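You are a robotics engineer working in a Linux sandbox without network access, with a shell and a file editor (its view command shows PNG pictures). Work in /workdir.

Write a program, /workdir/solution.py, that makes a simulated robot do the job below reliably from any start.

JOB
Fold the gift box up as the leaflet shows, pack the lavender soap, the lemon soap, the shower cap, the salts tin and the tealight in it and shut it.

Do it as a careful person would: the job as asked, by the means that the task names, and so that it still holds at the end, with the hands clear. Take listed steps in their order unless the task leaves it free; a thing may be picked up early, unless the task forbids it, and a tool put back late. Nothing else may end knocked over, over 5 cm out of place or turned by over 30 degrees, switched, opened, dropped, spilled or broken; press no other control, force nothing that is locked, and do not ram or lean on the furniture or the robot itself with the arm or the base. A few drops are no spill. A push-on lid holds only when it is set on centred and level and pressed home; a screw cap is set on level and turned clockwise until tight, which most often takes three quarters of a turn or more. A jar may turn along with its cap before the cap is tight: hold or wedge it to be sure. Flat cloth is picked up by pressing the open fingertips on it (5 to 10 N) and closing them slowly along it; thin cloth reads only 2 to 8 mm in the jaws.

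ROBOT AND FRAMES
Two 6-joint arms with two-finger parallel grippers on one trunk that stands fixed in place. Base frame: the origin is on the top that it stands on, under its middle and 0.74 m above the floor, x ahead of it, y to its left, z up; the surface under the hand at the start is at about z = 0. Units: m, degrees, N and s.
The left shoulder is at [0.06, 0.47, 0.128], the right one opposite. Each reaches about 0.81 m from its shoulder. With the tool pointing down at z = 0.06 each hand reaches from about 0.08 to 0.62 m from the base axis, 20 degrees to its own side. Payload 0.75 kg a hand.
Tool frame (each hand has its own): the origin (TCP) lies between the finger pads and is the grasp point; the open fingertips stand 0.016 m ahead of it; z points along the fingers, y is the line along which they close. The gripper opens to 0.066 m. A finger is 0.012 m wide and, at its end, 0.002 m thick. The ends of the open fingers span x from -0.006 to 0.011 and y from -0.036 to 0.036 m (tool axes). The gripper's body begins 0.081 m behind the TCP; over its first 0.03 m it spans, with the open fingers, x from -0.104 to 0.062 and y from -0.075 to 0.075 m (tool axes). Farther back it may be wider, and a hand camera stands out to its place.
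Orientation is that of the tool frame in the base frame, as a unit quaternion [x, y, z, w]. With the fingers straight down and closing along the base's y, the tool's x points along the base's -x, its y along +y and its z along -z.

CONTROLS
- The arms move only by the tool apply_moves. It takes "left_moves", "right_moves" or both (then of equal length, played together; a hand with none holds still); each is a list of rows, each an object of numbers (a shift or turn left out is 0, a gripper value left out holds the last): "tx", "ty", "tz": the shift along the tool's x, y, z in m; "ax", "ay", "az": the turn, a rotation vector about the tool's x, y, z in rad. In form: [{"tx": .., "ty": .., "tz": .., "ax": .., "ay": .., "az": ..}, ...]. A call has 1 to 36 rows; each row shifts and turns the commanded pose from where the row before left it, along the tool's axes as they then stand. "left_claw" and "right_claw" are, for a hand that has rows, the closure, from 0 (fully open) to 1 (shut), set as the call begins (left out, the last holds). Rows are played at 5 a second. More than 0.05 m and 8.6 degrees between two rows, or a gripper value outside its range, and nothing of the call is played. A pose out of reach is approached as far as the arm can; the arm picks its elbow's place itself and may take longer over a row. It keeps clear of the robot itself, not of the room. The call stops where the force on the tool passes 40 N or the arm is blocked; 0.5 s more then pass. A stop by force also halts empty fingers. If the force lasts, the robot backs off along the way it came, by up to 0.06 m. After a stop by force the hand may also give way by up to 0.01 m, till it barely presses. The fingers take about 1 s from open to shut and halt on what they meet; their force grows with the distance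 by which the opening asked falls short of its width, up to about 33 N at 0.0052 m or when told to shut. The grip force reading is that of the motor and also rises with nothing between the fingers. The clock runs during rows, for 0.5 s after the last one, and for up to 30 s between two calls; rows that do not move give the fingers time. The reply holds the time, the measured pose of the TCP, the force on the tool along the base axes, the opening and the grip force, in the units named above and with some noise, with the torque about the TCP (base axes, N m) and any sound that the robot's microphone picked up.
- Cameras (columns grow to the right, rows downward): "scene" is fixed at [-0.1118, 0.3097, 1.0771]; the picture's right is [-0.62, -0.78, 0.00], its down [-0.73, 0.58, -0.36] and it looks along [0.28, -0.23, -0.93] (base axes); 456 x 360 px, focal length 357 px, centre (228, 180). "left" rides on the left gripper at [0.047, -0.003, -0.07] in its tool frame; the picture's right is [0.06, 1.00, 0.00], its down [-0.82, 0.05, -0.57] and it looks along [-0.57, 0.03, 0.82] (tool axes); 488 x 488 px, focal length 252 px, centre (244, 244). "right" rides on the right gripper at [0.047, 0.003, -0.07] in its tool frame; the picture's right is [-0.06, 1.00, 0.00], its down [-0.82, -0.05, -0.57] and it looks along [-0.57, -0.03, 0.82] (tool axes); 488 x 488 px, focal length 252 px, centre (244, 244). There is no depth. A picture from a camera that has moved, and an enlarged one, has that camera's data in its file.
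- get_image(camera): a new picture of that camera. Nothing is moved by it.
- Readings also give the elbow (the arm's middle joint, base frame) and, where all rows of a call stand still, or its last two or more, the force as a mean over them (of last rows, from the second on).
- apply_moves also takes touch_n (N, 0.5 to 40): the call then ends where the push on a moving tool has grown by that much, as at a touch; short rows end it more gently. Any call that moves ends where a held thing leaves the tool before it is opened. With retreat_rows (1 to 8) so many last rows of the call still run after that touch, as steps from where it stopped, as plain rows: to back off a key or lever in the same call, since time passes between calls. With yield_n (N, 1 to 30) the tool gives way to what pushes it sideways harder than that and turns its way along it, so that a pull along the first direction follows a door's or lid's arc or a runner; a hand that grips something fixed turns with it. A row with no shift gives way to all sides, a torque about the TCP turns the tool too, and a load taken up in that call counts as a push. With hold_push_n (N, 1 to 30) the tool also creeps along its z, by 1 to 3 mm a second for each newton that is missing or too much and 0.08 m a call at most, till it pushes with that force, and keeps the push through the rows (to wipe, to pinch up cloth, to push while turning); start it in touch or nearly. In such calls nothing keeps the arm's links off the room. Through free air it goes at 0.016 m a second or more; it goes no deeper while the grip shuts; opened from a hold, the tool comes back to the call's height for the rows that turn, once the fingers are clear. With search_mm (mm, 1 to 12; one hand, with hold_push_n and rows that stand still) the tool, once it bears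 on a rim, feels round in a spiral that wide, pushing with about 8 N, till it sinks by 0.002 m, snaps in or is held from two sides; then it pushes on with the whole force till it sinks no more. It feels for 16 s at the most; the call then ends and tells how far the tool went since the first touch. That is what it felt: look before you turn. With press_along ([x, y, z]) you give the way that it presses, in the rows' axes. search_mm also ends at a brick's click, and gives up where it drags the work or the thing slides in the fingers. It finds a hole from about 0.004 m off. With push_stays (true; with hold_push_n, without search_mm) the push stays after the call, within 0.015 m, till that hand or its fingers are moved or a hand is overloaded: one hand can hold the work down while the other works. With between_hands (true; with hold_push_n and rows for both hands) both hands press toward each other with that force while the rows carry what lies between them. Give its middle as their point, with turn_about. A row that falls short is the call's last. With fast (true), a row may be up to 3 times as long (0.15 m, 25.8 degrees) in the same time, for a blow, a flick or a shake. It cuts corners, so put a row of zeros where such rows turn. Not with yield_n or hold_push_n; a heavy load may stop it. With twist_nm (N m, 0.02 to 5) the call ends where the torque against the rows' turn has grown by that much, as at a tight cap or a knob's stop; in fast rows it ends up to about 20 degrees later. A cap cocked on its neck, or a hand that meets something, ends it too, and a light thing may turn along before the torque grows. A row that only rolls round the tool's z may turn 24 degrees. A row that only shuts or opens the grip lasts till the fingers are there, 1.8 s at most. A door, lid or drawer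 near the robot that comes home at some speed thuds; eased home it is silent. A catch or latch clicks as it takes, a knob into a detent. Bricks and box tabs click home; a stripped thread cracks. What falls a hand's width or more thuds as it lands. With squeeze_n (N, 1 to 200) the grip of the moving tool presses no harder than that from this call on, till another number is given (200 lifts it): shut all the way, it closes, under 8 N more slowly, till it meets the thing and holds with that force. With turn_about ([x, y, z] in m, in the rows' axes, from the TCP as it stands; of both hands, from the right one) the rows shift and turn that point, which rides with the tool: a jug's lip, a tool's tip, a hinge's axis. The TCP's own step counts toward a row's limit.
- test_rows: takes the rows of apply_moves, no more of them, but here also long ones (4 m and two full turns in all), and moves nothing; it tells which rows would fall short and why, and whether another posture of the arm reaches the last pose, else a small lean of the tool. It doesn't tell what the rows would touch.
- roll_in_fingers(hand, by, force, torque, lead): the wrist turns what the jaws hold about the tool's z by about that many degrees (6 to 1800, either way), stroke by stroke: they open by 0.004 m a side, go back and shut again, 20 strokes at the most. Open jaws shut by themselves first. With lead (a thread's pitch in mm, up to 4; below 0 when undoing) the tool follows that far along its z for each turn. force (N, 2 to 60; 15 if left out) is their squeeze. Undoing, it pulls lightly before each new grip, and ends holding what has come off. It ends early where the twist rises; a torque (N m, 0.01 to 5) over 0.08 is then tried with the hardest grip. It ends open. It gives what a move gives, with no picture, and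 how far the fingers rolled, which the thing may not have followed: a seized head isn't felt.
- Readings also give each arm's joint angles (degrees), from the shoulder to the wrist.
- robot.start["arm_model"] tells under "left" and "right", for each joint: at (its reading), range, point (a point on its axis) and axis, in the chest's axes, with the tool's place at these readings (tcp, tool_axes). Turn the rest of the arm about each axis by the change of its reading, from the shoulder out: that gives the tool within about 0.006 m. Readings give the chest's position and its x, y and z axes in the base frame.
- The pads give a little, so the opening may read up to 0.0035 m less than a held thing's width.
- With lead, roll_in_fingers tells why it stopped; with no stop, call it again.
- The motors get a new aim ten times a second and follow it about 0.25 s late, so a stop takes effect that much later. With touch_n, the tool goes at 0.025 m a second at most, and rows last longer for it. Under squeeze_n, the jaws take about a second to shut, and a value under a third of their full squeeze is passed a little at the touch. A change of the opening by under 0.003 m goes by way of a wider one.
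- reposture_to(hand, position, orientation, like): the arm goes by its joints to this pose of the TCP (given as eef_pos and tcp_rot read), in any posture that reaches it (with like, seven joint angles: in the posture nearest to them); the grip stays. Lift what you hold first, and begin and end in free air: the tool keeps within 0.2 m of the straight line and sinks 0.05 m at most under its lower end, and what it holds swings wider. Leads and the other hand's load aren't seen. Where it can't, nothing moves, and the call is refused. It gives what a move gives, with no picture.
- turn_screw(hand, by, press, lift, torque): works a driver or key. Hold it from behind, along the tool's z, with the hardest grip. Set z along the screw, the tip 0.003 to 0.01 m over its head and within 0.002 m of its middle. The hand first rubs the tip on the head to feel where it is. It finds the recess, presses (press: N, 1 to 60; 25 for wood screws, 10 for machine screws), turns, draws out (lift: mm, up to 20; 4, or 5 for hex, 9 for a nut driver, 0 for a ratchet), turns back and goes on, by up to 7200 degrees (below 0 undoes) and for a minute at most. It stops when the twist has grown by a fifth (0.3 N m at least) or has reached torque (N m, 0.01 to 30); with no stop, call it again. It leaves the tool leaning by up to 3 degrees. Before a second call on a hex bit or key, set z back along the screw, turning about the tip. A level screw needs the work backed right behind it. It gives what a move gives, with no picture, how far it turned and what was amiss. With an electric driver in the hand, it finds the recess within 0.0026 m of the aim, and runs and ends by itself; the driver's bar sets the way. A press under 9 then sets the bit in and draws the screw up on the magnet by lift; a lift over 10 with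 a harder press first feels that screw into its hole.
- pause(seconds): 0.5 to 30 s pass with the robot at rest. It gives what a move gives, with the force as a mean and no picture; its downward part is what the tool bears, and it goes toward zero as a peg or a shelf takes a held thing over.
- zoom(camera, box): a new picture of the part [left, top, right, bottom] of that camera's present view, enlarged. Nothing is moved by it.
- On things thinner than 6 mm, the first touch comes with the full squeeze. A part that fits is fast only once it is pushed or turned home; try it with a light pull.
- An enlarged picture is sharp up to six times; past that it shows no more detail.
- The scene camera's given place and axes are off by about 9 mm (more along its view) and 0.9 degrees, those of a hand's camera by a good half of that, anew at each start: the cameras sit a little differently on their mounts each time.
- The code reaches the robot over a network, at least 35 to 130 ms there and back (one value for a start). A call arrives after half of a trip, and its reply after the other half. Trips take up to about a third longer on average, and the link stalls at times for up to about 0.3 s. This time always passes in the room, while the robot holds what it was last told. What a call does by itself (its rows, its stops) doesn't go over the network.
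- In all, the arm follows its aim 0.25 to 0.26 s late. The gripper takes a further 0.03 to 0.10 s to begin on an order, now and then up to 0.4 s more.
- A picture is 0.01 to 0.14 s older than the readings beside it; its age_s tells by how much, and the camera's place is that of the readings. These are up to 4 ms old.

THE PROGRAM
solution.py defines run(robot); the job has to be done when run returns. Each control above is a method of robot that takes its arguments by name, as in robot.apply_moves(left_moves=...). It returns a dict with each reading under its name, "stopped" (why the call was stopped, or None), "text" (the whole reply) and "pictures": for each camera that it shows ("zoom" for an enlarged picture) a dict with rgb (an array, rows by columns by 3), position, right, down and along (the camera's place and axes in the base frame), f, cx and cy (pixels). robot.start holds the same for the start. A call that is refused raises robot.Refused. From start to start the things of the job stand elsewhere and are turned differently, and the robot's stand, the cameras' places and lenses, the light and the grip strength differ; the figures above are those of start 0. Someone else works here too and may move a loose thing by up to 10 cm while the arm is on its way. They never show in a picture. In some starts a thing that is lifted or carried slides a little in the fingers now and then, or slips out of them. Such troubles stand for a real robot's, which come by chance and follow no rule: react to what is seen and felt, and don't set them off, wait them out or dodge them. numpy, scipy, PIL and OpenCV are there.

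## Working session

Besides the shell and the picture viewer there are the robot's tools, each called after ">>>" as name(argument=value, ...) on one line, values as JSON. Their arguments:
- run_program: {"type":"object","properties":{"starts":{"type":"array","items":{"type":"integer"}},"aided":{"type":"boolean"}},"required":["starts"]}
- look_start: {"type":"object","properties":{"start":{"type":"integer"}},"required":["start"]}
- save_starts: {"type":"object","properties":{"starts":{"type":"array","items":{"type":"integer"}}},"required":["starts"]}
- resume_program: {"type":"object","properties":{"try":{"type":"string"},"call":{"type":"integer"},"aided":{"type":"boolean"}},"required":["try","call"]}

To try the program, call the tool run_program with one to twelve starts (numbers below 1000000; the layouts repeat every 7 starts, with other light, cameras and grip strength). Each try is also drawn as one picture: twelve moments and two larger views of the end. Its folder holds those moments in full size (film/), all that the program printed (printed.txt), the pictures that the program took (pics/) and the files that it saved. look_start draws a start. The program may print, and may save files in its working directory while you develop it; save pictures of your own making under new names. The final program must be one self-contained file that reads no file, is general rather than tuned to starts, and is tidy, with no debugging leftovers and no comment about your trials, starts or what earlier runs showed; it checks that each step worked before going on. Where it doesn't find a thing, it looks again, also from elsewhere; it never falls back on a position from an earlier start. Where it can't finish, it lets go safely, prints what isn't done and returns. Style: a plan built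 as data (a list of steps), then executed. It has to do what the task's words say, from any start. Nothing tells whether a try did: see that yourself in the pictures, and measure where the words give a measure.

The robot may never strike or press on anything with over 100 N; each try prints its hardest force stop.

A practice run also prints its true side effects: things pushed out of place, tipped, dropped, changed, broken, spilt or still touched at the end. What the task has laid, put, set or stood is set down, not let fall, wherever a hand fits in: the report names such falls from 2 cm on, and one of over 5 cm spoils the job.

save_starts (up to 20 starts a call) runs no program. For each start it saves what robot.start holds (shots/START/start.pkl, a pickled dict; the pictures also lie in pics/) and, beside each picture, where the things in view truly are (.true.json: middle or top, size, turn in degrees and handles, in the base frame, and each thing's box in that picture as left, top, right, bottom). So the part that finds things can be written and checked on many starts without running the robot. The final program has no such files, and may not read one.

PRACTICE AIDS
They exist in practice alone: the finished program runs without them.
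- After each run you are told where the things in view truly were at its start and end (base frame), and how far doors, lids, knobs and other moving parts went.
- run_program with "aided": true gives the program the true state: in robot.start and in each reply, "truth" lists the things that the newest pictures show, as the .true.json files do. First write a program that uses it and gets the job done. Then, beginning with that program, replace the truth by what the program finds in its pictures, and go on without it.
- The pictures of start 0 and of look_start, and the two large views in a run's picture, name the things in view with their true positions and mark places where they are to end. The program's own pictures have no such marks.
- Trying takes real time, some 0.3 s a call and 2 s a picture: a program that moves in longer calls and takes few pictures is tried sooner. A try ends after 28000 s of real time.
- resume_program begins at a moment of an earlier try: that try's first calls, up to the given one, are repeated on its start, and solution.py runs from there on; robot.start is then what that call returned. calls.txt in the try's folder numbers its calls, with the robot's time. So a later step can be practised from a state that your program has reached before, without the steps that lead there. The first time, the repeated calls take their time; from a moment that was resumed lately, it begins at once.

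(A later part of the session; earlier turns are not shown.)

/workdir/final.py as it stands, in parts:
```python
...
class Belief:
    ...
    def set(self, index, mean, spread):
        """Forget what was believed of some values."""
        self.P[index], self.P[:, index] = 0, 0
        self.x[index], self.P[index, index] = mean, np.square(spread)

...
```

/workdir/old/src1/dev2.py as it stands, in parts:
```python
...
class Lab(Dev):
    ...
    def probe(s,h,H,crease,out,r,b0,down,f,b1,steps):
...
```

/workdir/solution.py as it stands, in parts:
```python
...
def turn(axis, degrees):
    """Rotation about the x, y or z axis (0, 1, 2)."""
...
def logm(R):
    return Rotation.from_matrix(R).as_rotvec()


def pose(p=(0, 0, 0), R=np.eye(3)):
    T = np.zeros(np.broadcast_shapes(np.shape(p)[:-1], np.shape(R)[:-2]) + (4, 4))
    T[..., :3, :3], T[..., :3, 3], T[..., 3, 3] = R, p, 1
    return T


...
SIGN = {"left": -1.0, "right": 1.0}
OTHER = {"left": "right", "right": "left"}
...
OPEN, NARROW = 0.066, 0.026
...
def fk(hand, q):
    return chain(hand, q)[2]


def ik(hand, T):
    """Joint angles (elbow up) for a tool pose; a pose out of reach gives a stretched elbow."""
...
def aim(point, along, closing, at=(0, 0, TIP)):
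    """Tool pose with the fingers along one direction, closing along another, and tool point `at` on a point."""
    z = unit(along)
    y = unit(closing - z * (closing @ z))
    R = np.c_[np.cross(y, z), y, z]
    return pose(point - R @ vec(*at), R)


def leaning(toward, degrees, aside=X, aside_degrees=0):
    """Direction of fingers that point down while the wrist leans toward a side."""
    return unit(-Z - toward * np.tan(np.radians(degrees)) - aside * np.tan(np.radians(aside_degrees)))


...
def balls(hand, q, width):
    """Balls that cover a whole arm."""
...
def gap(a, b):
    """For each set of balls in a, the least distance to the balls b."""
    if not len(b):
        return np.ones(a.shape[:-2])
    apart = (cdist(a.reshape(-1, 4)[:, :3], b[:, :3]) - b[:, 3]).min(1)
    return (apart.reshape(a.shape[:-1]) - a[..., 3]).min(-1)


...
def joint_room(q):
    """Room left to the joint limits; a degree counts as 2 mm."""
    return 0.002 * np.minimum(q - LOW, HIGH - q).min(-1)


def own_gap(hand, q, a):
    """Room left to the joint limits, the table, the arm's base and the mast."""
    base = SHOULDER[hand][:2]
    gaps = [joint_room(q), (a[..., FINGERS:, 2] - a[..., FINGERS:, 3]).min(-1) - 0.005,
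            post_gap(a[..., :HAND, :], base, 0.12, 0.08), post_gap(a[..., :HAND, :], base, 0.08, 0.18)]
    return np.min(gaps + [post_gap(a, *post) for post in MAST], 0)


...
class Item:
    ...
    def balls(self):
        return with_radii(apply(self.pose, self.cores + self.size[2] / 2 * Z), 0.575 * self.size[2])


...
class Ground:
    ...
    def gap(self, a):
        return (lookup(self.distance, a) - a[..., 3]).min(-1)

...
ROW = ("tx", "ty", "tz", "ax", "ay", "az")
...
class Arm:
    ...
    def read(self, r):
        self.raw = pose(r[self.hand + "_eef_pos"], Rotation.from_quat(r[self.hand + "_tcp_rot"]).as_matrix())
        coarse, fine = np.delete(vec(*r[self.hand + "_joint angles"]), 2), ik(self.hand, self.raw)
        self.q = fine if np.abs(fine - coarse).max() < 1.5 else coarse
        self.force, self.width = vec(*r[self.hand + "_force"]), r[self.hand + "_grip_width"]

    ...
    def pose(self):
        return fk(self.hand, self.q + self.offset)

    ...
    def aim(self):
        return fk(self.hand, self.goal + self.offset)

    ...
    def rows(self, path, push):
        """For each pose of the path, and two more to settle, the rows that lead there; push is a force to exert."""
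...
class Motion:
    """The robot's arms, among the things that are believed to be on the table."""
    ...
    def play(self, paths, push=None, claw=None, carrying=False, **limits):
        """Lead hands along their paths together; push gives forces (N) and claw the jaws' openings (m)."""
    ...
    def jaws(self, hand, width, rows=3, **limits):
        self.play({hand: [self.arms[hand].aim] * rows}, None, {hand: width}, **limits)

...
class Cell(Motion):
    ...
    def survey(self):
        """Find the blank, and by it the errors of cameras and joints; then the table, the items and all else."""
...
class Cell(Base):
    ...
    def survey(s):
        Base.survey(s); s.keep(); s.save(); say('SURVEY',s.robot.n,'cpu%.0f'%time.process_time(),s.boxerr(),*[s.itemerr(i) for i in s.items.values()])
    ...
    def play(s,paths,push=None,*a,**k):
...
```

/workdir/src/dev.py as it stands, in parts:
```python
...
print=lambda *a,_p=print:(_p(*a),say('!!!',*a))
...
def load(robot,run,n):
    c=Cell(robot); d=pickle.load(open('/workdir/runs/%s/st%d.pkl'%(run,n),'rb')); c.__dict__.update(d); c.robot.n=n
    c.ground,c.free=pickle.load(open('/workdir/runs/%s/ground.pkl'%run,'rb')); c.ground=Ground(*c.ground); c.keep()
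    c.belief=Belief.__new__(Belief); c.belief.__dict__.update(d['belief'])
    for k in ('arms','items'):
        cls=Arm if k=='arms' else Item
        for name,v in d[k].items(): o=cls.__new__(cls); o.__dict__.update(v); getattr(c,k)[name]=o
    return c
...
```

```bash
cd /workdir; grep -n -e PART -e RESULT -e STEP -e SLIDE -e '!!!' -e '^ \*' runs/080_start3/log.txt | cut -c1-200 | head -70
```

```text
12:STEP fold both sides up 21
13: * 22 scene x1 0.99 box 208 -157 -30 e(6 0 -0.4) 0s
16: * 24 left x1 0.95 box 206 -157 -30 e(4 0 -0.3) 0s
17: * sees True 0.97 tea(3 -1 0 0)
22: * 30 left x2 0.99 box 208 -158 -30 e(6 -1 -0.3) 1s
23: * sees False 0.40 tea(8 2 2 0)
28: * 36 left x2 0.99 box 208 -158 -30 e(6 -1 -0.3) 1s
29: * sees True 1.00 tea(6 3 0 0)
32: * 40 right x2 0.99 box 208 -157 -30 e(6 0 -0.3) 1s
37:SLIDE to 212 -150 -15
42: * 46 right x2 0.99 box 186 -141 -22 e(5 0 0.2) 1s
45: * 49 right x1 0.96 box 189 -142 -22 e(8 -1 -0.1) 0s
48:PART side+ 51 t123 real141 right box 189 -142 -22 e(8 -1 -0.1)
62: * 63 right x1 0.94 box 190 -144 -22 e(8 -1 -0.1) side+=44~1(44.2) 0s
71: * 71 right x1 0.86 box 188 -143 -22 e(7 0 -0.3) side+=87~0(87.7) back ear+=0~1(-14.4) 0s
72:RESULT side+ 87.1~0.4 87.7 OK
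73: * 72 scene x1 0.98 box 186 -143 -22 e(5 0 0.1) back ear+=0~1(-14.4) 0s
78: * 78 right x1 0.95 box 188 -143 -22 e(7 -3 -0.3) back ear+=0~1(-14.4) 0s
81:PART side- 80 t192 real208 right box 188 -143 -22 e(7 -3 -0.3)
94: * 91 right x1 0.95 box 189 -143 -22 e(7 -2 -0.2) back ear+=0~1(-14.4) side-=42~1(43.2) 1s
103: * 99 right x1 0.85 box 190 -143 -22 e(7 -2 -0.1) back ear+=0~1(-14.4) side-=89~1(89.9) front ear-=-0~1(-23.4) back ear-=0~1(-23.4) 0s
104:RESULT side- 89.1~0.8 89.9 OK
105:STEP turn the four ears in 99
106: * 100 scene x1 0.93 box 187 -140 -22 e(4 1 -0.2) side+=96~2(87.6) back ear+=0~1(-14.4) front ear-=-0~1(-23.4) back ear-=0~1(-23.4) 0s
110: * 104 left x1 0.76 box 186 -139 -22 e(4 0 -0.1) side+=96~2(87.6) back ear-=0~1(-23.4) 0s
113:PART back ear- 106 t251 real268 left box 186 -139 -22 e(4 0 -0.1)
120: * 115 left x2 0.84 box 189 -136 -22 e(6 1 0.4) side+=94~1(87.6) back ear+=1~1(-14.4) side-=91~2(84.8) front ear-=-0~1(-23.4) back ear-=85~12(-24.2) 1s
121: * 116 scene x1 0.92 box 190 -136 -22 e(7 1 0.5) side+=94~1(87.6) back ear+=1~1(-14.4) side-=90~2(84.8) front ear-=-0~1(-23.4) back ear-=85~12(-24.2) 0s
122: * 118 left x2 0.82 box 190 -136 -22 e(7 1 0.5) side+=94~1(87.6) back ear+=2~1(-14.4) side-=90~3(84.8) front ear-=-0~1(-23.4) back ear-=85~12(-24.2) 1s
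123: * 120 right x2 0.90 box 189 -136 -22 e(6 1 0.3) side+=93~1(87.6) front ear+=0~1(-14.4) back ear+=2~1(-14.4) side-=90~3(84.8) back ear-=85~12(-24.2) 1s
127: * 124 scene x1 0.92 box 188 -136 -22 e(6 1 0.2) side+=93~1(87.6) front ear+=0~1(-14.4) side-=87~1() 1s
128:RESULT back ear- 85.0~12.5 -24.2 OK
129: * 125 scene x1 0.92 box 188 -136 -22 e(6 1 0.1) side+=93~1(87.6) front ear+=0~1(-14.4) 1s
132: * 128 right x1 0.86 box 190 -139 -22 e(8 -2 0.0) front ear-=-0~1(-23.4) back ear-=85~13(-24.2) 0s
135:PART front ear- 130 t305 real325 right box 190 -139 -22 e(8 -2 0.0)
142: * 139 right x2 0.93 box 189 -138 -22 e(6 1 0.2) back ear+=2~1(-14.3) front ear-=93~1(-24.3) back ear-=85~13(-24.2) 2s
143:RESULT front ear- 92.9~0.9 -24.3 OK
144: * 140 scene x1 0.95 box 189 -138 -22 e(6 1 0.1) back ear+=3~1(-14.3) front ear-=93~2(-24.3) back ear-=85~13(-24.2) 1s
148: * 144 right x1 0.79 box 191 -138 -22 e(8 0 0.0) side+=88~0(87.5) front ear+=0~1(-14.4) back ear+=3~1(-14.3) back ear-=85~13(-24.2) 0s
151:PART front ear+ 146 t342 real363 right box 191 -138 -22 e(8 0 0.0)
158: * 154 right x1 0.80 box 191 -138 -22 e(7 2 -0.6) front ear+=87~1(87.6) back ear-=85~13(-24.2) 0s
159:RESULT front ear+ 87.3~0.5 87.6 OK
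160: * 155 scene x1 0.94 box 190 -138 -22 e(6 2 -0.6) side+=91~1(88.0) back ear-=85~13(-24.2) 1s
164: * 159 right x1 0.74 box 190 -137 -22 e(7 2 0.3) back ear+=3~1(-14.3) front ear-=92~3(-24.3) 0s
167:PART back ear+ 161 t375 real412 right box 190 -137 -22 e(7 2 0.3)
174: * 169 right x1 0.79 box 190 -140 -22 e(6 2 -0.5) back ear+=57~1(56.4) back ear-=85~13(-24.1) 1s
175:RESULT back ear+ 57.0~0.9 56.4 NOT DONE
176: * 170 scene x1 0.89 box 191 -140 -22 e(7 2 0.1) back ear-=85~13(-24.1) 0s
179: * 173 right x1 0.94 box 191 -139 -22 e(7 1 -0.1) front ear-=92~4(-24.2) 0s
182:PART back ear+ 175 t407 real442 right box 191 -139 -22 e(7 1 -0.1)
189: * 183 right x1 0.80 box 192 -140 -22 e(5 2 -1.4) back ear+=88~1(87.7) back ear-=85~13(-24.1) 0s
190:RESULT back ear+ 87.9~0.7 87.7 OK
191:STEP stand the front wall up and roll it over 183
192: * 184 scene x1 0.91 box 194 -140 -22 e(7 2 -0.6) back ear-=85~14(-24.1) 1s
196: * 187 left x1 0.76 box 194 -138 -22 e(8 0 0.2) back ear-=85~14(-24.1) 0s
197: * sees True 1.00 lem(9 1 0 -0)
202: * 193 left x2 0.92 box 195 -137 -22 e(9 1 0.4) back ear-=85~14(-24.1) 1s
203: * sees True 0.83 lem(10 1 1 0)
208: * 199 left x2 0.92 box 195 -137 -22 e(9 1 0.4) back ear-=85~14(-24.1) 1s
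209: * sees True 1.00 lem(8 3 0 -1)
212: * 201 left x1 0.78 box 194 -138 -22 e(8 0 0.3) back ear-=85~14(-24.1) 0s
213: * sees True 1.00 sal(7 2 0 0)
218: * 207 left x2 0.92 box 195 -137 -22 e(9 1 0.4) back ear-=85~14(-24.1) 1s
219: * sees True 0.84 sal(11 2 4 0)
224: * 213 left x2 0.91 box 195 -137 -22 e(9 1 0.4) back ear-=85~14(-24.1) 1s
225: * sees True 0.94 sal(8 4 0 0)
228: * 217 right x2 0.92 box 194 -137 -22 e(8 1 0.3) side+=92~1(87.0) 1s
233:SLIDE to 224 -125 0
238: * 223 right x2 0.95 box 193 -121 -10 e(7 1 0.2) 1s
241: * 226 right x1 0.91 box 194 -123 -10 e(8 -1 0.0) back ear-=85~14(-24.1) 0s
```

```bash
cd /workdir; awk '/PART side\+/{p=1} p{print; n++} n>62{exit}' runs/080_start0/log.txt | cut -c1-170; echo ======; awk '/PART side\+/{p=1} p{print; n++} n>30{exit}' runs/080_start5/log.txt | cut -c1-170
```

```text
PART side+ 66 t168 real188 left box 62 169 172 e(2 -3 -0.5)
  67 l t170 at 127 -75 5 err -0.9 -2.5 2.6 F -3 1 8 w65.2 stopped in row 7 (left hand): the force on the tool passed its limit at 43 N (the readings are from after the st
!!! fold both sides up: stopped in row 7 (left hand): the force on the tool passed its limit at 43 N (the readings are from after the stop); the commanded pose is now the
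  68 l t172 at 131 -73 78 err 3.2 1 2.4 F 1 0 -1 w65.6    
  69 r t175 at -43 -49 82 err 1.3 -1.5 10.5 F 0 -9 0 w0.0    
 * 70 scene x1 0.97 box 61 173 172 e(1 1 -0.0) side+=-6~7(0.1) 1s
 * 71 left x1 0.87 box 62 169 172 e(2 -3 -0.2) side+=1~2(0.1) 0s
RESULT side+ 0.7~2.2 0.1 NOT DONE
 * 72 scene x1 0.97 box 61 172 172 e(1 0 0.1) 0s
  73 r t184 at -53 268 43 err 2.2 -1.7 4.2 F 0 2 -1 w0.0    
  74 l t188 at 3 3 39 err 2.7 2.8 1.3 F 0 0 0 w0.1    
 * 76 left x2 0.97 box 61 172 172 e(1 0 -0.2) 1s
  77 l t190 at 3 -1 4 err 3 -1.2 1.4 F 0 -5 12 w0.1    
  77 r t190 at -54 270 3 err 0.7 0.1 0.2 F -1 4 4 w0.0    
  78 l t192 at 3 -1 4 err 3 -1.1 1.4 F 1 -8 23 w0.1    
  78 r t192 at -54 270 3 err 0.7 0.1 0.2 F 0 3 10 w0.0    
SLIDE to 80 175 165
  79 l t195 at -1 -3 4 err 1.2 -1.6 1.1 F 4 2 9 w0.1    
  79 r t195 at -50 270 3 err 3.1 0.4 0.5 F -2 2 4 w0.0    
  80 l t196 at -1 1 41 err 1.8 1.5 3.1 F 0 -2 -1 w0.1    
  80 r t196 at -52 268 42 err 0.6 -1.3 3.8 F 0 -1 -2 w0.0    
 * 82 left x2 0.97 box 71 174 168 e(1 -1 0.4) 1s
  83 l t202 at 136 -35 39 err 2.5 2.2 1.5 F 0 2 -1 w65.9    
  84 r t208 at -44 -26 46 err 0.5 -0.5 6.6 F 1 0 0 w0.0    
 * 85 left x1 0.92 box 72 172 169 e(2 -3 0.5) 0s
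  86 r t210 at -46 -23 2 err -0.8 1.7 -2.4 F 0 0 1 w0.0    
  87 r t211 at -46 -23 2 err -0.8 1.9 -2.5 F 0 -3 7 w0.0    
PART side+ 87 t211 real231 left box 72 172 169 e(2 -3 0.5)
  88 l t213 at 130 -40 5 err 1.2 -2.8 2 F -2 -6 16 w65.1    
  89 l t215 at 120 -39 5 err -1.1 -2.4 2.1 F 5 -1 5 w66.0    
  89 r t215 at -46 -23 2 err -0.8 2.2 -2.5 F -7 -1 28 w0.0    
  90 l t216 at 121 -39 5 err -1.1 -1.8 2.1 F 4 -10 13 w66.0    
  91 l t218 at 120 -39 5 err -1.3 -2 -0.5 F 5 -3 -1 w66.0    
  92 l t219 at 120 -36 8 err -1.3 0.8 1 F 5 2 -2 w66.0    
  93 l t220 at 121 -37 8 err -0.8 -0.4 0.8 F 1 -1 -1 w65.7    
  94 l t222 at 133 -36 9 err 0 0.7 1.7 F 0 1 0 w65.6    
  95 l t224 at 129 -40 5 err 0.3 -2.6 2 F -2 -7 19 w65.3    
  96 l t226 at 121 -39 5 err -1.1 -2 2.1 F 8 -2 9 w65.9    
  96 r t226 at -46 -22 1 err -0.6 2.4 -2.6 F -5 -5 30 w0.0    
  97 l t227 at 121 -39 5 err -1.1 -1.8 2 F 8 -7 12 w65.9    
  98 l t230 at 108 -39 44 err -2.1 -2.2 2.8 F 8 -4 0 w65.9    
 * 99 left x1 0.90 box 72 172 168 e(2 -3 0.3) side+=43~1(42.7) 0s
  100 l t233 at 129 -38 31 err -0.2 -1 0.3 F 0 0 0 w65.6    
  100 r t233 at -45 -23 1 err -0.6 2.3 -2.6 F 0 -1 20 w0.0    
  101 l t235 at 116 -37 5 err -1.6 -0.5 1.2 F -1 2 1 w65.6    
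  101 r t235 at -46 -23 1 err -0.6 2.1 -2.7 F -1 1 19 w0.0    
  102 l t237 at 88 -37 49 err 0 -0.4 0.7 F 1 -1 -6 w66.1    
  103 l t239 at 106 -37 44 err -0.7 -0.4 0.7 F 1 -1 -3 w26.3    
  104 l t242 at 56 -38 28 err 3.9 -1.4 6 F 7 -11 18 w25.6    
  106 l t256 at 105 -36 81 err 0.3 0.5 2.2 F 0 -1 -2 w26.0    
 * 108 left x2 0.91 box 72 173 169 e(2 -1 0.6) side+=79~1(92.2) front ear+=-1~0(-31.9) back ear+=-1~1(-31.9) 1s
RESULT side+ 78.7~0.5 92.2 NOT DONE
 * 109 scene x1 0.94 box 71 173 169 e(1 -1 0.8) side+=78~1(92.2) front ear+=-1~1(-31.9) back ear+=-1~1(-31.9) 0s
  110 r t260 at -48 -25 43 err 0 -1.3 3.9 F 1 -5 0 w0.0    
  111 l t266 at 109 3 64 err 0.7 0.9 1 F -1 0 1 w66.0    
  112 r t270 at -19 0 46 err 0.7 -0.3 6.6 F 1 -3 1 w0.0    
 * 114 left x2 0.86 box 71 169 169 e(1 -2 0.7) side+=81~1(92.1) front ear+=-1~1(-31.9) back ear+=-1~1(-31.9) 1s
  115 r t273 at -21 0 3 err -0.5 0.4 -1.7 F 1 -4 0 w0.0    
  116 r t274 at -21 1 3 err -0.5 0.8 -1.8 F -1 3 6 w0.0    
PART side+ 116 t274 real294 left box 71 169 169 e(1 -2 0.7)
  117 l t276 at 86 2 53 err -2 -0.1 4.5 F -1 1 0 w66.0    
  117 r t276 at -21 1 3 err -0.7 1.2 -2.2 F 0 -4 20 w0.0    
  118 l t277 at 104 0 44 err -2.6 -1.6 1.1 F -2 -2 -1 w26.2    
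======
PART side+ 82 t197 real205 left box 120 164 150 e(0 -1 -0.7)
  83 l t199 at 129 -1 5 err 0.1 -2.6 1.6 F 3 -6 16 w65.9    
  84 l t202 at 122 0 4 err 0 -1.5 1.4 F 12 -5 6 w65.8    
  84 r t202 at -21 1 2 err -1.1 0.6 -2.4 F -3 -7 32 w0.0    
  85 l t203 at 121 0 4 err -0.1 -1.4 1.3 F 13 -9 13 w65.8    
  86 l t204 at 121 1 5 err -0.2 -1.3 -0.6 F 11 -4 -2 w65.8    
  87 l t205 at 121 1 5 err -0.3 -1.1 -1.5 F 11 0 -4 w65.8    
  88 l t206 at 121 1 6 err -0.4 -1.2 -1.9 F 12 -3 -1 w65.8    
  89 l t208 at 121 0 7 err -0.6 -1.3 -2.4 F 11 -2 -4 w65.8    
  90 l t209 at 121 1 8 err -0.5 -1.2 -1.4 F 5 1 -3 w65.8    
  91 l t210 at 130 2 9 err -2.3 0.2 -0.1 F -1 2 0 w65.6    
  92 l t212 at 127 1 4 err -1.8 -1.3 1.3 F 1 -5 22 w65.3    
  93 l t215 at 122 1 4 err 0.9 -0.8 1.5 F 9 -1 2 w65.8    
  93 r t215 at -21 1 2 err -1.4 0.8 -2.4 F -4 0 31 w0.0    
  94 l t216 at 121 1 4 err -0.4 -1.1 1.5 F 15 -8 11 w65.8    
  95 l t219 at 106 1 42 err -3.1 -0.5 1.5 F 9 -1 1 w65.8    
 * 96 left x1 0.91 box 120 164 150 e(0 -3 -0.6) side+=45~1(44.6) 1s
  97 l t221 at 128 2 30 err -1.3 0.2 -0.9 F 0 0 0 w65.7    
  97 r t221 at -22 1 3 err -1.2 1.1 -2.1 F 1 -3 16 w0.0    
  98 l t223 at 115 2 5 err -2.9 0.2 1.1 F 5 -2 0 w66.1    
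  98 r t223 at -22 1 3 err -1.3 1.1 -2.2 F 1 -4 23 w0.0    
  99 l t225 at 86 1 46 err -1.9 -1 -1.9 F 1 2 -6 w66.1    
  100 l t227 at 105 0 42 err -1.6 -1.7 -1.4 F 3 0 -3 w26.6    
  101 l t230 at 54 1 31 err 2.1 -1.1 8.6 F 0 -1 10 w29.2 stopped in row 12 (left hand): the force on the tool passed its limit at 40 N (the readings are from after the st
!!! fold both sides up: stopped in row 12 (left hand): the force on the tool passed its limit at 40 N (the readings are from after the stop); the commanded pose is now th
  102 l t232 at 56 0 99 err 1.6 -0.9 -2.3 F 0 -2 -3 w26.8    
  103 r t235 at -19 2 74 err 2.4 0.5 0.8 F 2 -5 0 w0.0    
 * 104 scene x1 0.97 box 121 166 150 e(0 0 -0.5) side+=87~2(76.1) front ear+=0~1(-13.9) back ear+=-0~1(-13.9) 1s
RESULT side+ 87.3~2.0 76.1 OK
STEP turn the four ears in 104
 * 105 scene x1 0.97 box 121 166 150 e(0 0 -0.5) side+=88~2(76.1) front ear+=0~1(-13.9) back ear+=-0~1(-13.9) 0s
```

```bash
cd /workdir; tail -12 runs/080_start0/log.txt | cut -c1-150; grep -A3 -m1 'out of reach' runs/080_start0/calls.txt | cut -c1-400; echo =====; grep -B7 -A9 -m1 'stopped in row 7' runs/080_start1/log.txt | cut -c1-150; grep -B5 -m1 REACH runs/080_start1/log.txt | cut -c1-150; echo ====; grep -B5 -A4 -m1 REACH runs/080_start6/log.txt | cut -c1-150; tail -3 runs/080_start6/calls.txt
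```

```text
 * 186 left x1 0.77 box 94 235 168 e(2 -4 0.2) back ear+=-0~1(-33.7) 0s
  187 r t441 at -64 117 5 err 0.7 2.1 -0.9 F 0 5 7 w0.1    
  188 r t442 at -64 117 6 err 0.8 1.7 -0.8 F 1 6 14 w0.1    
PART back ear+ 188 t442 real483 left box 94 235 168 e(2 -4 0.2)
  189 l t444 at 105 134 37 err 0.8 -2.1 0 F -1 0 -1 w25.9    
  190 l t445 at 104 136 38 err 0.3 -0.7 1.1 F 0 -1 0 w0.2    
  191 l t446 at 101 136 38 err 9.6 93.4 0.6 F 0 1 1 w0.2    REACH
  192 l t447 at 100 135 37 err -0.8 -0.1 -0.2 F 0 2 1 w25.8    REACH
!!! turn the four ears in: a pose was out of reach
  193 l t448 at 100 135 37 err -0.1 -0.1 -70.1 F 1 3 0 w25.8    REACH
!!! Stopped (a pose was out of reach). Not done: turn the four ears in; stand the front wall up and roll it over; fold the lid's wings and flap up; pa
  194 l t449 at 100 135 37 err -0.1 -0.1 -70 F 1 3 0 w25.8    REACH
=====
 * 140 scene x1 0.87 box 207 -141 3 e(-4 -2 -0.5) side+=88~4(76.2) front ear+=95~4(-14.8) front ear-=-0~1(-21.1) 1s
  141 r t332 at -104 -138 71 err 0 -1.1 -1.3 F 0 -2 -1 w26.0    
  142 l t338 at 65 113 40 err -0.5 -2.4 1.8 F -1 1 0 w0.0    
 * 143 right x1 0.71 box 207 -142 4 e(-4 -3 0.2) side+=88~4(76.2) back ear+=85~13(-18.5) front ear-=-1~1(-21.1) 0s
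  144 l t340 at 66 116 4 err 1 1.2 1.4 F 1 0 11 w0.0    
  145 l t341 at 66 116 4 err 1 1.3 1.5 F 2 -2 18 w0.0    
PART front ear- 145 t341 real367 right box 207 -142 4 e(-4 -3 0.2)
  146 r t343 at -109 -139 44 err -5.3 -2.3 7.3 F -2 -2 2 w31.4 stopped in row 7 (right hand): the force on the tool passed its limit at 45 N (the read
!!! turn the four ears in: stopped in row 7 (right hand): the force on the tool passed its limit at 45 N (the readings are from after the stop); the c
  147 l t345 at 66 116 83 err -0.6 -0.3 7.8 F -1 1 -1 w0.0    
  148 r t348 at -109 -138 114 err -0.2 1.2 -0.1 F 0 1 -1 w28.5    
 * 149 scene x1 0.85 box 207 -141 4 e(-4 -2 -0.4) side+=88~4(76.2) back ear+=85~13(-18.5) side-=88~2(75.0) front ear-=-1~45(-16.2) 1s
 * 151 left x2 0.80 box 207 -141 4 e(-4 -2 -0.4) side+=88~5(76.2) back ear+=85~13(-18.5) side-=87~2(75.0) front ear-=-1~45(-16.2) 2s
 * 152 right x1 0.90 box 208 -141 4 e(-3 -2 0.3) side+=88~5(76.2) back ear+=85~13(-18.5) side-=76~0(75.0) front ear-=-17~0(-16.2) 1s
RESULT front ear- -17.1~0.5 -16.2 NOT DONE
 * 153 scene x1 0.88 box 207 -141 4 e(-4 -2 -0.4) side+=88~5(76.2) back ear+=85~13(-18.5) 1s
  154 r t354 at -104 -136 71 err -0.3 0.1 -1.2 F -1 0 1 w26.2    
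  155 l t356 at 65 114 44 err -0.4 -0.5 6.4 F 0 -2 0 w0.0    
 * 156 right x1 0.88 box 208 -142 4 e(-3 -3 0.1) side+=88~5(76.2) back ear+=85~13(-18.5) 0s
  157 l t358 at 64 117 5 err -0.9 1.9 1.5 F -2 3 5 w0.0    
  158 l t359 at 64 117 5 err -0.7 1.6 1.6 F -3 7 17 w0.0    
PART front ear- 158 t359 real396 right box 208 -142 4 e(-3 -3 0.1)
  159 r t360 at -119 -136 71 err 5.1 -1.3 33.9 F 1 3 0 w26.2    REACH
====
 * 48 right x1 0.79 box 168 -205 2 e(1 -2 0.4) side+=87~0(87.0) front ear+=-0~0(-12.4) back ear+=-0~0(-12.4) 0s
RESULT side+ 86.6~0.4 87.0 OK
 * 49 scene x1 0.97 box 170 -205 3 e(3 -2 0.5) front ear+=-0~0(-12.4) back ear+=-0~0(-12.4) 0s
  50 l t129 at -20 76 41 err 0.6 -0.1 1.1 F 0 -4 0 w0.0    
  52 r t139 at -131 -5 34 err 2.7 -2.7 -3.5 F -1 -1 1 w65.8    
  53 l t142 at -8 53 95 err -55 48.9 58 F 1 4 0 w0.0    REACH
!!! fold both sides up: a pose was out of reach
  54 l t144 at -8 56 172 err -0.6 3.6 6.2 F -1 3 0 w0.0    
  55 r t146 at -133 -4 105 err 0.7 -1.9 -2.7 F 0 -1 -1 w65.8    
 * 56 scene x1 0.97 box 169 -203 2 e(3 -2 0.5) back ear+=-0~0(-12.4) 0s
152 369.0 s apply_moves
153 375.7 s apply_moves
154 380.1 s apply_moves
```

```bash
cd /workdir; cat mk.sh dry.sh; grep -rl "test_rows" runs/*/solution.py | tail -3; grep -rh -m2 -i "would" runs/07[0-9]*/log.txt runs/07[0-9]*/printed.txt 2>/dev/null | cut -c1-300 | sort | uniq -c | sort -rn | head -8
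```

```text
cd /workdir/src; cat kin.py body.py card.py item.py ground.py arm.py jobs.py motion.py stage.py ops.py view.py belief.py find.py cell.py plan.py > ../final.py; cat ../final.py dev.py - > ../solution.py
# dry runs on the stand-in robot
for n in ${@:-4 0}; do (timeout 560 python3 tmp/fake.py $n > /tmp/o$n 2>&1; echo "== $n"; tail -5 /tmp/o$n | cut -c1-200; grep -A30 Traceback /tmp/fake$n/log.txt | grep -v '\^' | tail -7 | cut -c1-170) & done; wait
runs/020_start4/solution.py
runs/028_start4/solution.py
runs/079_start1/solution.py
```

```bash
cd /workdir; cat src/stage.py src/ground.py
```

```text
# ---------------------------------------------------------------- moving the items
def grasp_options():
    """Ways to hold an item across its short side, in the item's frame."""
    return Part([Option([aim(vec(0, 0, 0.005 + 0.0055 * sin(abs(lean))), leaning(X, lean), roll * Y)], abs(lean) / 25)
                 for lean in (0, 20, -20) for roll in (1, -1)], [OPEN], 0.075)


GRASPS, UPRIGHT = grasp_options(), slice(2)


def grasp_costs(cell, hand, item, places, width):
    """For each place of an item and each grasp: what it costs this hand among the other things."""
    costs = GRASPS.costs(hand, places, cell.ground, 0.003)
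    good = np.isfinite(costs)
    a = hand_balls((places[:, None] @ GRASPS.keys[:, 1])[good], width)
    card = apply(cell.box, card_points(cell.angles))
    room = np.minimum(gap(a, cell.item_balls(item)), point_gap(a, card[card[:, 2] > 0.008]))
    costs[good] += np.where(room > -0.012, 150 * np.maximum(0.006 - room, 0), np.inf)
    return costs


def handiness(cell, hand, item, places):
    """For each place of an item, what it costs this hand to take it from there with upright fingers."""
    stances = places[:, None] @ item.turns
    return grasp_costs(cell, hand, item, stances.reshape(-1, 4, 4), OPEN)[:, UPRIGHT].reshape(len(places), -1).min(1)


def takers(cell, item):
    return [hand for hand in SIGN if np.isfinite(handiness(cell, hand, item, item.pose[None])[0])]


def elbow_room(cell, item, spots):
    """For each spot, how much room an item has there."""
    a = with_radii(spots[:, None] * (1, 1, 0) + 0.01 * Z, np.linalg.norm(item.rim, axis=1).max())
    return np.min([lookup(cell.ground.table, spots) - 0.04, cell.ground.gap(a) - 0.01, gap(a, cell.item_balls(item)),
                   point_gap(a, apply(cell.box, card_points(cell.angles)))]
                  + [post_gap(a, xy, plate, 1) for xy, plate, _ in STANDS], 0)


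def pull(cell, item):
    """With shut fingertips on its top, draw an item that cannot be grasped where it lies to a handier place."""
    tips = pressing([item.size[2] * Z])
    shifts = np.array([length * turn(2, heading) @ X for length in (0.035, 0.06, 0.09) for heading in range(0, 360, 15)])
    rooms = np.array([elbow_room(cell, item, item.pose[:3, 3] + share * shifts) for share in (0, 0.33, 0.66, 1)])
    shifts = shifts[rooms.min(0) > np.minimum(rooms[0], 0) - 0.004]
    places = pose(np.r_[[NONE], shifts]) @ item.pose
    card = apply(cell.box, card_points(cell.angles))
    a = hand_balls(places[:, None] @ tips.keys[:, 1], 0)
    clear = np.minimum(gap(a, cell.item_balls(item)), point_gap(a, card)) > 0
    gain = np.min([handiness(cell, hand, item, places) for hand in SIGN], 0)
    costs = np.array([np.where(clear, tips.costs(hand, places, cell.ground, 0.004), np.inf) for hand in SIGN])
    total = costs[:, :1] + costs + gain[:, None] + 30 * np.linalg.norm(places[:, :3, 3] - item.pose[:3, 3], axis=1)[:, None]
    if not np.isfinite(total.min()):
        raise Trouble("no way to get at the " + item.name)
    h, p, t = np.unravel_index(total.argmin(), total.shape)
    hand, before, tip = list(SIGN)[h], item.pose, tips.keys[t, 1]
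    hover, shift = raised(before @ tip, 0.05), places[p, :3, 3] - before[:3, 3]
    cell.travel(hand, hover, 0)
    cell.spot(hand, item)
    if close_to(before, item.pose, 0.015, 360) and close_to(hover, cell.arms[hand].aim, 0.02, 5):
        touch = pose(item.pose[:3, 3], before[:3, :3]) @ tip
        cell.go(hand, touch, 0.012, -4 * Z)
        cell.go(hand, pose(shift) @ touch, 0.006, 2 * unit(shift) - 5 * Z)
        item.pose = pose(shift) @ item.pose
        cell.go(hand, raised(cell.arms[hand].aim, 0.06), 0.02)
        cell.spot(hand, item)


def choose_grasp(cell, item, places, extra):
    """The best hand, the item's pose as it is grasped, the grasp, and the place to take it to."""
    starts = item.pose @ item.turns
    best, choice = np.inf, None
    for hand in SIGN:
        picks = grasp_costs(cell, hand, item, starts, OPEN)
        if np.isfinite(picks).any():
            rolls = [ik(hand, T[:, None] @ GRASPS.keys[:, 1])[..., 5] for T in (starts, places)]
            total = (picks[:, None] + grasp_costs(cell, hand, item, places, item.size[1] + 0.01) + extra[:, None]
                     + np.abs(rolls[0][:, None] - rolls[1]) / 600 + np.abs(rolls[0] - cell.arms[hand].q[5])[:, None] / 600)
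            s, p, g = np.unravel_index(total.argmin(), total.shape)
            if total[s, p, g] < best:
                best, choice = total[s, p, g], (hand, starts[s], GRASPS.keys[g, 1], places[p])
    if choice is None:
        raise Trouble("no way to take the " + item.name)
    return choice


def grips(cell, hand, item):
    return abs(cell.arms[hand].width - item.size[1]) < 0.007


def set_down(cell, hand, item, place, grasp):
    goal = place @ grasp
    cell.go(hand, raised(goal, 0.015), 0.02, carrying=True)
    cell.go(hand, goal, 0.005, -1.5 * Z, carrying=True)
    cell.jaws(hand, item.size[1] + 0.01)
    item.pose = place
    cell.go(hand, raised(goal, 0.065), 0.02)


def carry(cell, item, places, extra, boxed=False):
    """Take an item to the best of some places and set it down there; if that fails, put it back or find it again."""
    cell.let_up()
    for _ in range(6):
        if not takers(cell, item):
            pull(cell, item)
            continue
        hand, start, grasp, place = choose_grasp(cell, item, places, extra)
        hover, box = raised(start @ grasp, 0.06), cell.box
        cell.travel(hand, hover, OPEN)
        cell.spot(hand, item)
        start = pose(item.pose[:3, 3], (start if item.round else item.pose)[:3, :3])
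        if close_to(hover, raised(start @ grasp, 0.06), 0.02, 20) and close_to(hover, cell.arms[hand].aim, 0.02, 5):
            break
    else:
        raise Trouble("the %s does not stay put" % item.name)
    cell.go(hand, raised(start @ grasp, 0.03))
    cell.go(hand, start @ grasp, 0.01)
    cell.jaws(hand, 0, 6, squeeze_n=16)
    try:
        if not grips(cell, hand, item):
            raise Trouble("the %s is not in the fingers" % item.name)
        cell.travel(hand, raised(place @ grasp, 0.065), load=item)
        if not grips(cell, hand, item):
            raise Trouble("the %s has slipped out" % item.name)
        grasp = cell.grasp_seen(hand, item, grasp)
        if boxed and not close_to(box, cell.box, 0.025, 8):
            raise Moved("the box has moved")
        set_down(cell, hand, item, cell.box @ np.linalg.inv(box) @ place if boxed else place, grasp)
    except Trouble:
        cell.jaws(hand, 0)
        if grips(cell, hand, item):
            cell.travel(hand, raised(start @ grasp, 0.065), load=item)
            set_down(cell, hand, item, start, grasp)
        else:
            item.pose = pose(cell.arms[hand].pose[:3, 3] * (1, 1, 0))
            cell.jaws(hand, OPEN)
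            cell.back_off()
            cell.search(item)
        raise
    cell.spot(hand, item)


def park(cell, item, busy, box):
    """Set an item aside, off the busy balls and well off the line along which the box gets slid."""
    spots = np.c_[GRID[::4, ::4].reshape(-1, 2), np.zeros(GRID[::4, ::4, 0].size)]
    spots = spots[np.minimum(elbow_room(cell, item, spots), gap(with_radii(spots[:, None], 0.04), busy)) > 0.025]
    x, y, _ = apply(np.linalg.inv(box), spots).T
    extra = (20 * np.maximum(0.28 - np.hypot(x, y - np.clip(y, -0.2, 0.5)), 0)
             + 3 * np.linalg.norm(spots - item.pose[:3, 3], axis=1) + 6 * np.maximum(0.05 - spots[:, 0], 0))
    best = np.argsort(extra)[:150]
    places = pose(spots[best, None], turn(2, np.arange(0, 180, 45))).reshape(-1, 4, 4)
    carry(cell, item, places, np.repeat(extra[best], 4))


def clear_way(cell, busy, box):
    """Set aside the items that are in the way of these balls; tell whether there were any."""
    found = [item for item in cell.items.values() if not cell.holds(item) and gap(item.balls, busy) < 0.012]
    for item in sorted(found, key=lambda item: -np.linalg.norm(item.pose[:3, 3] - box[:3, 3])):
        park(cell, item, busy, box)
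    return bool(found)


class Packing:
    """The job of putting an item in its place in the box, with a hand that can take it from where it lies."""

    def __init__(self, cell, load):
        self.item, self.card = cell.items[load.name], thinned(card_points(cell.angles))
        self.hands = takers(cell, self.item) or [min(SIGN, key=lambda hand: np.linalg.norm(SHOULDER[hand] - self.item.pose[:3, 3]))]

    def solve(self, boxes, ground, slack=0.0):
        costs = [GRASPS.costs(hand, boxes @ pose(self.item.slot), ground, slack)[:, UPRIGHT].min(1) for hand in self.hands]
        return ground.card_cost(boxes, self.card, slack) + np.min(costs, 0), [None] * len(boxes)

    def prepare(self, cell, choice):
        return cell


def pack(cell, load):
    item = cell.items[load.name]
    carry(cell, item, cell.box @ pose(item.slot, turn(2, vec(0, 180))), np.zeros(2), True)


# ---------------------------------------------------------------- moving the box
def remoteness(a, b):
    return np.linalg.norm(a[..., :3, 3] - b[..., :3, 3], axis=-1) + np.abs((yaw_of(a) - yaw_of(b) + 180) % 360 - 180) / 300


def stations(cell):
    """Poses that the box can be slid to, the nearest first."""
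    heading = 180 * round(yaw_of(cell.box) / 180)
    x, y, yaw = np.mgrid[0.08:0.42:0.012, -0.3:0.301:0.025, -45:46:7.5].reshape(3, -1)
    boxes = flat(x, y, yaw + heading)
    boxes = boxes[np.isfinite(cell.ground.card_cost(boxes, thinned(card_points(cell.angles))))]
    return boxes[np.argsort(remoteness(boxes, cell.box))]


def slideway(cell, goal, vias):
    """The box's poses on a clear way to a goal, straight or by way of one other pose; None if there is none."""
    card = thinned(card_points(cell.angles))
    slack = next((s for s in (0.003, 0.01, 0.03) if np.isfinite(cell.ground.card_cost(cell.box[None], card, s)[0])), 0.08)
    detours = remoteness(vias, cell.box) + remoteness(vias, goal)
    for via in [None, *vias[np.argsort(detours)[:900:3]]]:
        way = blend(cell.box, goal, 0.012, 2.5) if via is None else \
            blend(cell.box, via, 0.012, 2.5) + blend(via, goal, 0.012, 2.5)
        if np.isfinite(cell.ground.card_cost(np.array(way), card, slack)).all():
            return np.array(way)
    return None


@functools.lru_cache(None)
def drag_options(on_lid):
    if on_lid:
        return pressing([(x, y, CARD) for y in (0.23, 0.19, 0.27) for x in (0, 0.055, -0.055)])
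    return pressing([(x, y, CARD) for y in (0, -0.035, 0.045, 0.122) for x in (0, 0.055, -0.055)])


def choose_drag(cell, way):
    """Fingertips that lead the box as far along the way as can be: one can shift it, it takes two to turn it."""
    card = card_points(cell.angles | ({"back": 0, "lid": 0} if cell.angles["back"] < 40 else {}))
    card = np.r_[card[card[:, 2] > 0.008], cell.contents()]
    parts = [drag_options(False), drag_options(True)]
    parts = [part.only(point_gap(part.balls, card).min(1) > 0.004) for part in parts]
    boxes = np.r_[cell.box[None], way]
    costs = {(hand, k): np.maximum.accumulate(part.costs(hand, boxes, cell.ground, 0.002))
             for hand in SIGN for k, part in enumerate(parts)}
    teams = [[(hand, 0), (OTHER[hand], 1)] for hand in SIGN]
    if abs((yaw_of(way[-1]) - yaw_of(cell.box) + 180) % 360 - 180) < 2:
        teams += [[(hand, 0)] for hand in SIGN]
    for end in range(len(way), 0, -1):
        for team in sorted(teams, key=lambda team: sum(costs[member][end].min() + 1 for member in team)):
            picks = [(hand, parts[k], costs[hand, k][end].argmin()) for hand, k in team]
            if all(np.isfinite(costs[member][end].min()) for member in team) and (len(team) == 1 or all(
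                    gap(*[part.arm(hand, box, k) for hand, part, k in picks]) > 0.012 for box in boxes[:end + 1:3])):
                return way[:end], {hand: part.keys[k, 1] for hand, part, k in picks}
    raise Trouble("no way to slide the box")


def slide(cell, way):
    """Slide the box along the way, or as far as it goes without setting the fingertips anew."""
    way, tips = choose_drag(cell, way)
    start, card = cell.box, thinned(card_points(cell.angles))
    boxes = np.r_[start[None], way]
    busy = [with_radii(apply(boxes, card), 0.008)] + [hand_balls(boxes @ T, 0) for T in tips.values()]
    clear_way(cell, np.concatenate([a.reshape(-1, 4) for a in busy]), way[-1])
    slope = np.tan(np.radians(cell.angles["back"]))
    cell.bring({hand: (cell.box @ raised(T, 0.035 + slope * max(T[1, 3] - HY, 0)), 0) for hand, T in tips.items()})
    cell.confirm(next(iter(tips)), start)
    cell.press({hand: cell.box @ T for hand, T in tips.items()})
    before = cell.box
    shifts = {hand: (way[-1] @ T - before @ T)[:3, 3] for hand, T in tips.items()}
    longest = max(map(np.linalg.norm, shifts.values())) + 1e-4
    pushes = {}
    for hand, shift in shifts.items():
        outward = unit(cell.arms[hand].pose[:3, 3] - SHOULDER[hand]) @ shift
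        down = max(np.linalg.norm(shift) - 0.25 * outward, 0.4 * longest)
        pushes[hand] = (12 if len(cell.contents()) else 9) * (0.6 * shift - down * Z) / longest
    steps = [T for a, b in zip([before, *way], way) for T in blend(a, b, 0.007, 1.3)]
    cell.slid(way[-1])
    try:
        cell.play({hand: [box @ T for box in [before, before] + steps] for hand, T in tips.items()}, pushes)
        cell.let_up()
    except Trouble:
        cell.back_off()
    cell.look(next(iter(tips)), True)


def best_station(cell, jobs):
    """A way to a pose of the box that suits the first job that can be done at all, and if possible the others."""
    boxes = stations(cell)
    effort = 8 * remoteness(boxes, cell.box)
    for job in jobs.values():
        costs = np.full(len(boxes), np.inf)
        for k in range(0, len(boxes), 150):
            if np.sort(costs)[7] < effort[k] + 0.3:
                break
            costs[k:k + 150] = job.solve(boxes[k:k + 150], cell.ground)[0] + effort[k:k + 150]
        best = np.argsort(costs)[:min(40, np.isfinite(costs).sum())]
        if len(best):
            later = sum(0.5 * np.minimum(other.solve(boxes[best], cell.ground)[0], 3)
                        for other in jobs.values() if other is not job)
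            for k in best[np.argsort(costs[best] + later)][:10]:
                way = slideway(cell, boxes[k], boxes)
                if way is not None:
                    return way
    raise Trouble("no place for the box from which to go on")


def stage(cell, jobs):
    """Choose one of the jobs, and see to it that the box lies right for it and that no item is in the way."""
    for slides in range(7):
        solved = {part: job.solve(cell.box[None], cell.ground, 0.004 if slides else 0.001) for part, job in jobs.items()}
        part = min(solved, key=lambda part: solved[part][0][0])
        (cost,), (choice,) = solved[part]
        if cost < 3 + 2 * slides:
            return part, jobs[part].prepare(cell, choice)
        slide(cell, best_station(cell, jobs))
    raise Trouble("the box does not come to lie right")


# ---------------------------------------------------------------- the table and what stands on it
CELL, CORNER = 0.005, vec(-0.45, -0.75)
GRID = CORNER + CELL * np.stack(np.mgrid[:250, :300], -1)


def lookup(field, points, step=(CELL, CELL, 0.01)):
    n = field.ndim
    index = np.rint((points[..., :n] - np.r_[CORNER, 0][:n]) / step[:n]).astype(int)
    return field[tuple(np.clip(index[..., k], 0, field.shape[k] - 1) for k in range(n))]


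def depth(mask):
    """How far each cell lies inside a mask (below 0: outside)."""
    return CELL * (ndimage.distance_transform_edt(mask) - ndimage.distance_transform_edt(~mask))


class Ground:
    """Where the table bears, and the room around things that must not be touched."""

    def __init__(self, table, height):
        self.table = depth(table)
        solid = height[..., None] >= 0.01 * np.arange(42)
        solid[0, 0, 0] = True
        self.distance = ndimage.distance_transform_edt(~solid, sampling=(CELL, CELL, 0.01)).astype("f4")

    def gap(self, a):
        return (lookup(self.distance, a) - a[..., 3]).min(-1)

    def card_cost(self, boxes, card, slack=0.0):
        """What each box pose costs: the card keeps off things and on the table, and what is raised off the robot."""
        costs, high = [], card[:, 2] > 0.008
        for chunk in np.array_split(boxes, len(boxes) // 100 + 1):
            a = with_radii(apply(chunk, card), 0.002)
            room = np.minimum(self.gap(a), lookup(self.table, a).min(-1) + 0.07)
            cost = 20 * np.maximum(-np.min([post_gap(a, xy, plate, 0.02) for xy, plate, _ in STANDS], 0), 0)
            for xy, plate, column in STANDS if high.any() else []:
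                room = np.minimum(room, post_gap(a[:, high], xy, column, 1))
                cost += 60 * np.maximum(-post_gap(a[:, high], xy, plate, 0.02), 0)
            costs.append(np.where(room > -slack, cost + 100 * np.maximum(0.012 - room, 0), np.inf))
        return np.concatenate(costs)
```

```bash
cd /workdir; tail -32 runs/079_start1/solution.py | cut -c1-220; head -c 900 runs/079_start1/log.txt
```

```text
_wrap(Belief,'after',lambda o,*a:LAST.__setitem__(0,o[2]))
_wrap(globals(),'fit_item',lambda o,*a:LAST.__setitem__(1,o[1]))
_wrap(globals(),'seek_item',lambda o,*a:LAST.__setitem__(1,o[1]))
_wrap(globals(),'stage',lambda o,c,j:say('PART',o[0].name,c.robot.n,'t%.0f'%c.reply['t'],'real%.0f'%(time.time()-c.t0),getattr(o[1],'hand',''),c.boxerr()))
_wrap(globals(),'choose_grasp',lambda o,c,i,*a:say('GRASP',i.name,o[0],'to',r1(o[3][:2,3],d=0)))
_wrap(Fold,'check',lambda o,f,c,u:say('RESULT',f.name,'%.1f~%.1f'%(c.angles[f.name],c.doubt(f.name)),hinge_truth(c.robot.truth).get(f.name),'OK' if f.done(c) else 'NOT DONE'))
_perform=perform
def perform(c,step): say('STEP',step.title,c.robot.n); c.save(); _perform(c,step)
_run=run
def run(robot):
    try: _run(robot)
    except Exception as e: say(traceback.format_exc()); print('CRASH',repr(e))
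def resume(robot,run,n,first,last=99):
    c=load(robot,run,n)
    try:
        for step in PLAN[first:last]: perform(c,step)
    except Exception as e: say(traceback.format_exc()); print('CRASH',repr(e))
def run(robot):
    c=Motion(robot); h='left'; A=c.arms[h]; out=[]
    c.go(h,aim(vec(.33,.40,.15),-Z,Y))
    for w in (OPEN,0):
        c.jaws(h,w,6)
        for phi,lean,rho in itertools.product((-70,-35,5),(0,20,35),range(-150,181,30)):
            d=turn(2,phi)@X
            way=np.array([aim(SHOULDER[h]*(1,1,0)+r*d+.005*Z,leaning(d,lean),turn(2,phi+rho)@X) for r in np.arange(.25,.075,-.01)])
            q=ik(h,way)
            if np.abs(q[:,5]).max()>170: continue
            q0=ik(h,A.command); T=[A.command]+list(fk(h,q0+(q[0]-q0)*np.arange(1,7)[:,None]/7))+list(way); rows=[]
            for a,b in zip(T,T[1:]):
                s=np.linalg.inv(a)@b; rows.append(dict(zip(ROW,map(float,np.r_[s[:3,3],logm(s[:3,:3])]))))
            out.append((w,phi,lean,rho,way,robot.test_rows(left_moves=rows)['text']))
    pickle.dump(out,open('probe.pkl','wb'))head: cannot open 'runs/079_start1/log.txt' for reading: No such file or directory
```

```bash
cd /workdir; python3 -c "
import pickle
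o=pickle.load(open('runs/079_start1/probe.pkl','rb')); print(len(o))
s=set()
for x in o:
    k=''.join(c for c in x[-1] if not c.isdigit())[:400]
    if k not in s and len(s)<7: s.add(k); print(x[:4],x[-1][:600]); print()
"
```

```text
198
(0.066, -70, 0, -150) left hand would fall short: row 16, 17, 18, 19, 20, 21, 22, 23, 24 (row 16: the arm would meet the robot's body; short by 0.006 m and 0.0 degrees; no clear posture reaches the last pose from here)

(0.066, -70, 0, -120) left hand would fall short: row 17, 18, 19, 20, 21, 22, 23, 24 (row 17: the arm would meet the robot's body; short by 0.003 m and 0.0 degrees; no clear posture reaches the last pose from here)

(0.066, -70, 0, 90) left hand would fall short: row 19, 20, 21, 22, 23, 24 (row 19: the arm would meet the robot's body; short by 0.004 m and 0.0 degrees; no clear posture reaches the last pose from here)

(0.066, -70, 20, -120) left hand would fall short: row 20, 21, 22, 23, 24 (row 20: the arm would meet the robot's body; short by 0.008 m and 0.0 degrees; no clear posture reaches the last pose from here)

(0.066, -70, 20, -30) left hand would fall short: row 18, 19, 20, 21, 22, 23, 24 (row 18: the arm would meet the robot's body; short by 0.005 m and 0.0 degrees; no clear posture reaches the last pose from here)

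(0.066, -70, 20, 90) left hand would fall short: row 22, 23, 24 (row 22: the arm would meet the robot's body; short by 0.011 m and 0.0 degrees; no clear posture reaches the last pose from here)

(0.066, -70, 35, -150) left hand would fall short: row 21, 22, 23, 24 (row 21: the arm would meet the robot's body; short by 0.012 m and 0.0 degrees; no clear posture reaches the last pose from here)
```

```bash
cd /workdir; sh mk.sh <<'E'
def run(robot):
    c=Motion(robot); out=[]; g=np.random.default_rng(1)
    def rnd(lean=35):
        d=turn(2,g.uniform(0,360))@X
        return aim(np.zeros(3),leaning(d,g.choice([0,g.uniform(0,lean),g.uniform(0,lean)])),turn(2,g.uniform(0,360))@X)
    def probe(tag,h,way):
        A=c.arms[h]; q=ik(h,way)
        if joint_room(q).min()<0.004 or np.abs(np.diff(q,axis=0)).max()>25: return False
        if min(own_gap(h,q[0],balls(h,q[0],OPEN)),gap(balls(h,q[0],OPEN),c.arms[OTHER[h]].balls))<0.005: return False
        q0=ik(h,A.command); T=[A.command]+list(fk(h,q0+(q[0]-q0)*np.arange(1,7)[:,None]/7))+list(way); rows=[]
        for a,b in zip(T,T[1:]):
            s=np.linalg.inv(a)@b; rows.append(dict(zip(ROW,map(float,np.r_[s[:3,3],logm(s[:3,:3])]))))
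        out.append((tag,h,A.width,way,c.arms[OTHER[h]].q,c.arms[OTHER[h]].width,robot.test_rows(**{h+'_moves':rows})['text'])); return True
    for w in (OPEN,0):
        for h in SIGN: c.jaws(h,w,6)
        for h,N in (('left',170),('right',70)):
            n=0
            while n<N:
                d=turn(2,-SIGN[h]*g.uniform(-10,130))@X; T=rnd(); z=g.choice([.005,.04,.04,.1,.2])
                n+=probe('mast',h,np.array([pose(r*d+z*Z)@T for r in np.arange(.25,.05,-.01)]))
    for k in range(10):
        w=(OPEN,0)[k%2]; c.jaws('left',w,6)
        while True:
            T=pose((g.uniform(.2,.3),g.uniform(-.15,0),.13))@rnd(); q=ik('right',T)
            if own_gap('right',q,balls('right',q,0))>.03: break
        a=c.arms['right'].q; c.play({'right':list(fk('right',a+(q-a)*np.arange(1,25)[:,None]/24))})
        n=0
        while n<45:
            d=turn(2,g.uniform(-20,200))@X; S=rnd(); z=g.choice([0,0,.03,.06])
            n+=probe('arm','left',np.array([pose(T[:3,3]+r*d+z*Z)@S for r in np.arange(.3,.02,-.0125)]))
    pickle.dump(out,open('probe.pkl','wb'))
E
cat > tmp/stub.py <<'E'
import sys,pickle,os,numpy as np
os.makedirs('/tmp/stub',exist_ok=True); os.chdir('/tmp/stub')
g={}; exec(open('/workdir/solution.py').read(),g)
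S=pickle.load(open('/workdir/runs/077_start1/survey.pkl','rb'))['start']
class R:
    start=S
    def test_rows(s,**k): assert len(list(k.values())[0])<=36; return {'text':''}
    def apply_moves(s,**k): return dict(S,text='',stopped=None)
g['run'](R()); print('ok')
E
timeout 300 python3 tmp/stub.py
```

```text
ok
```

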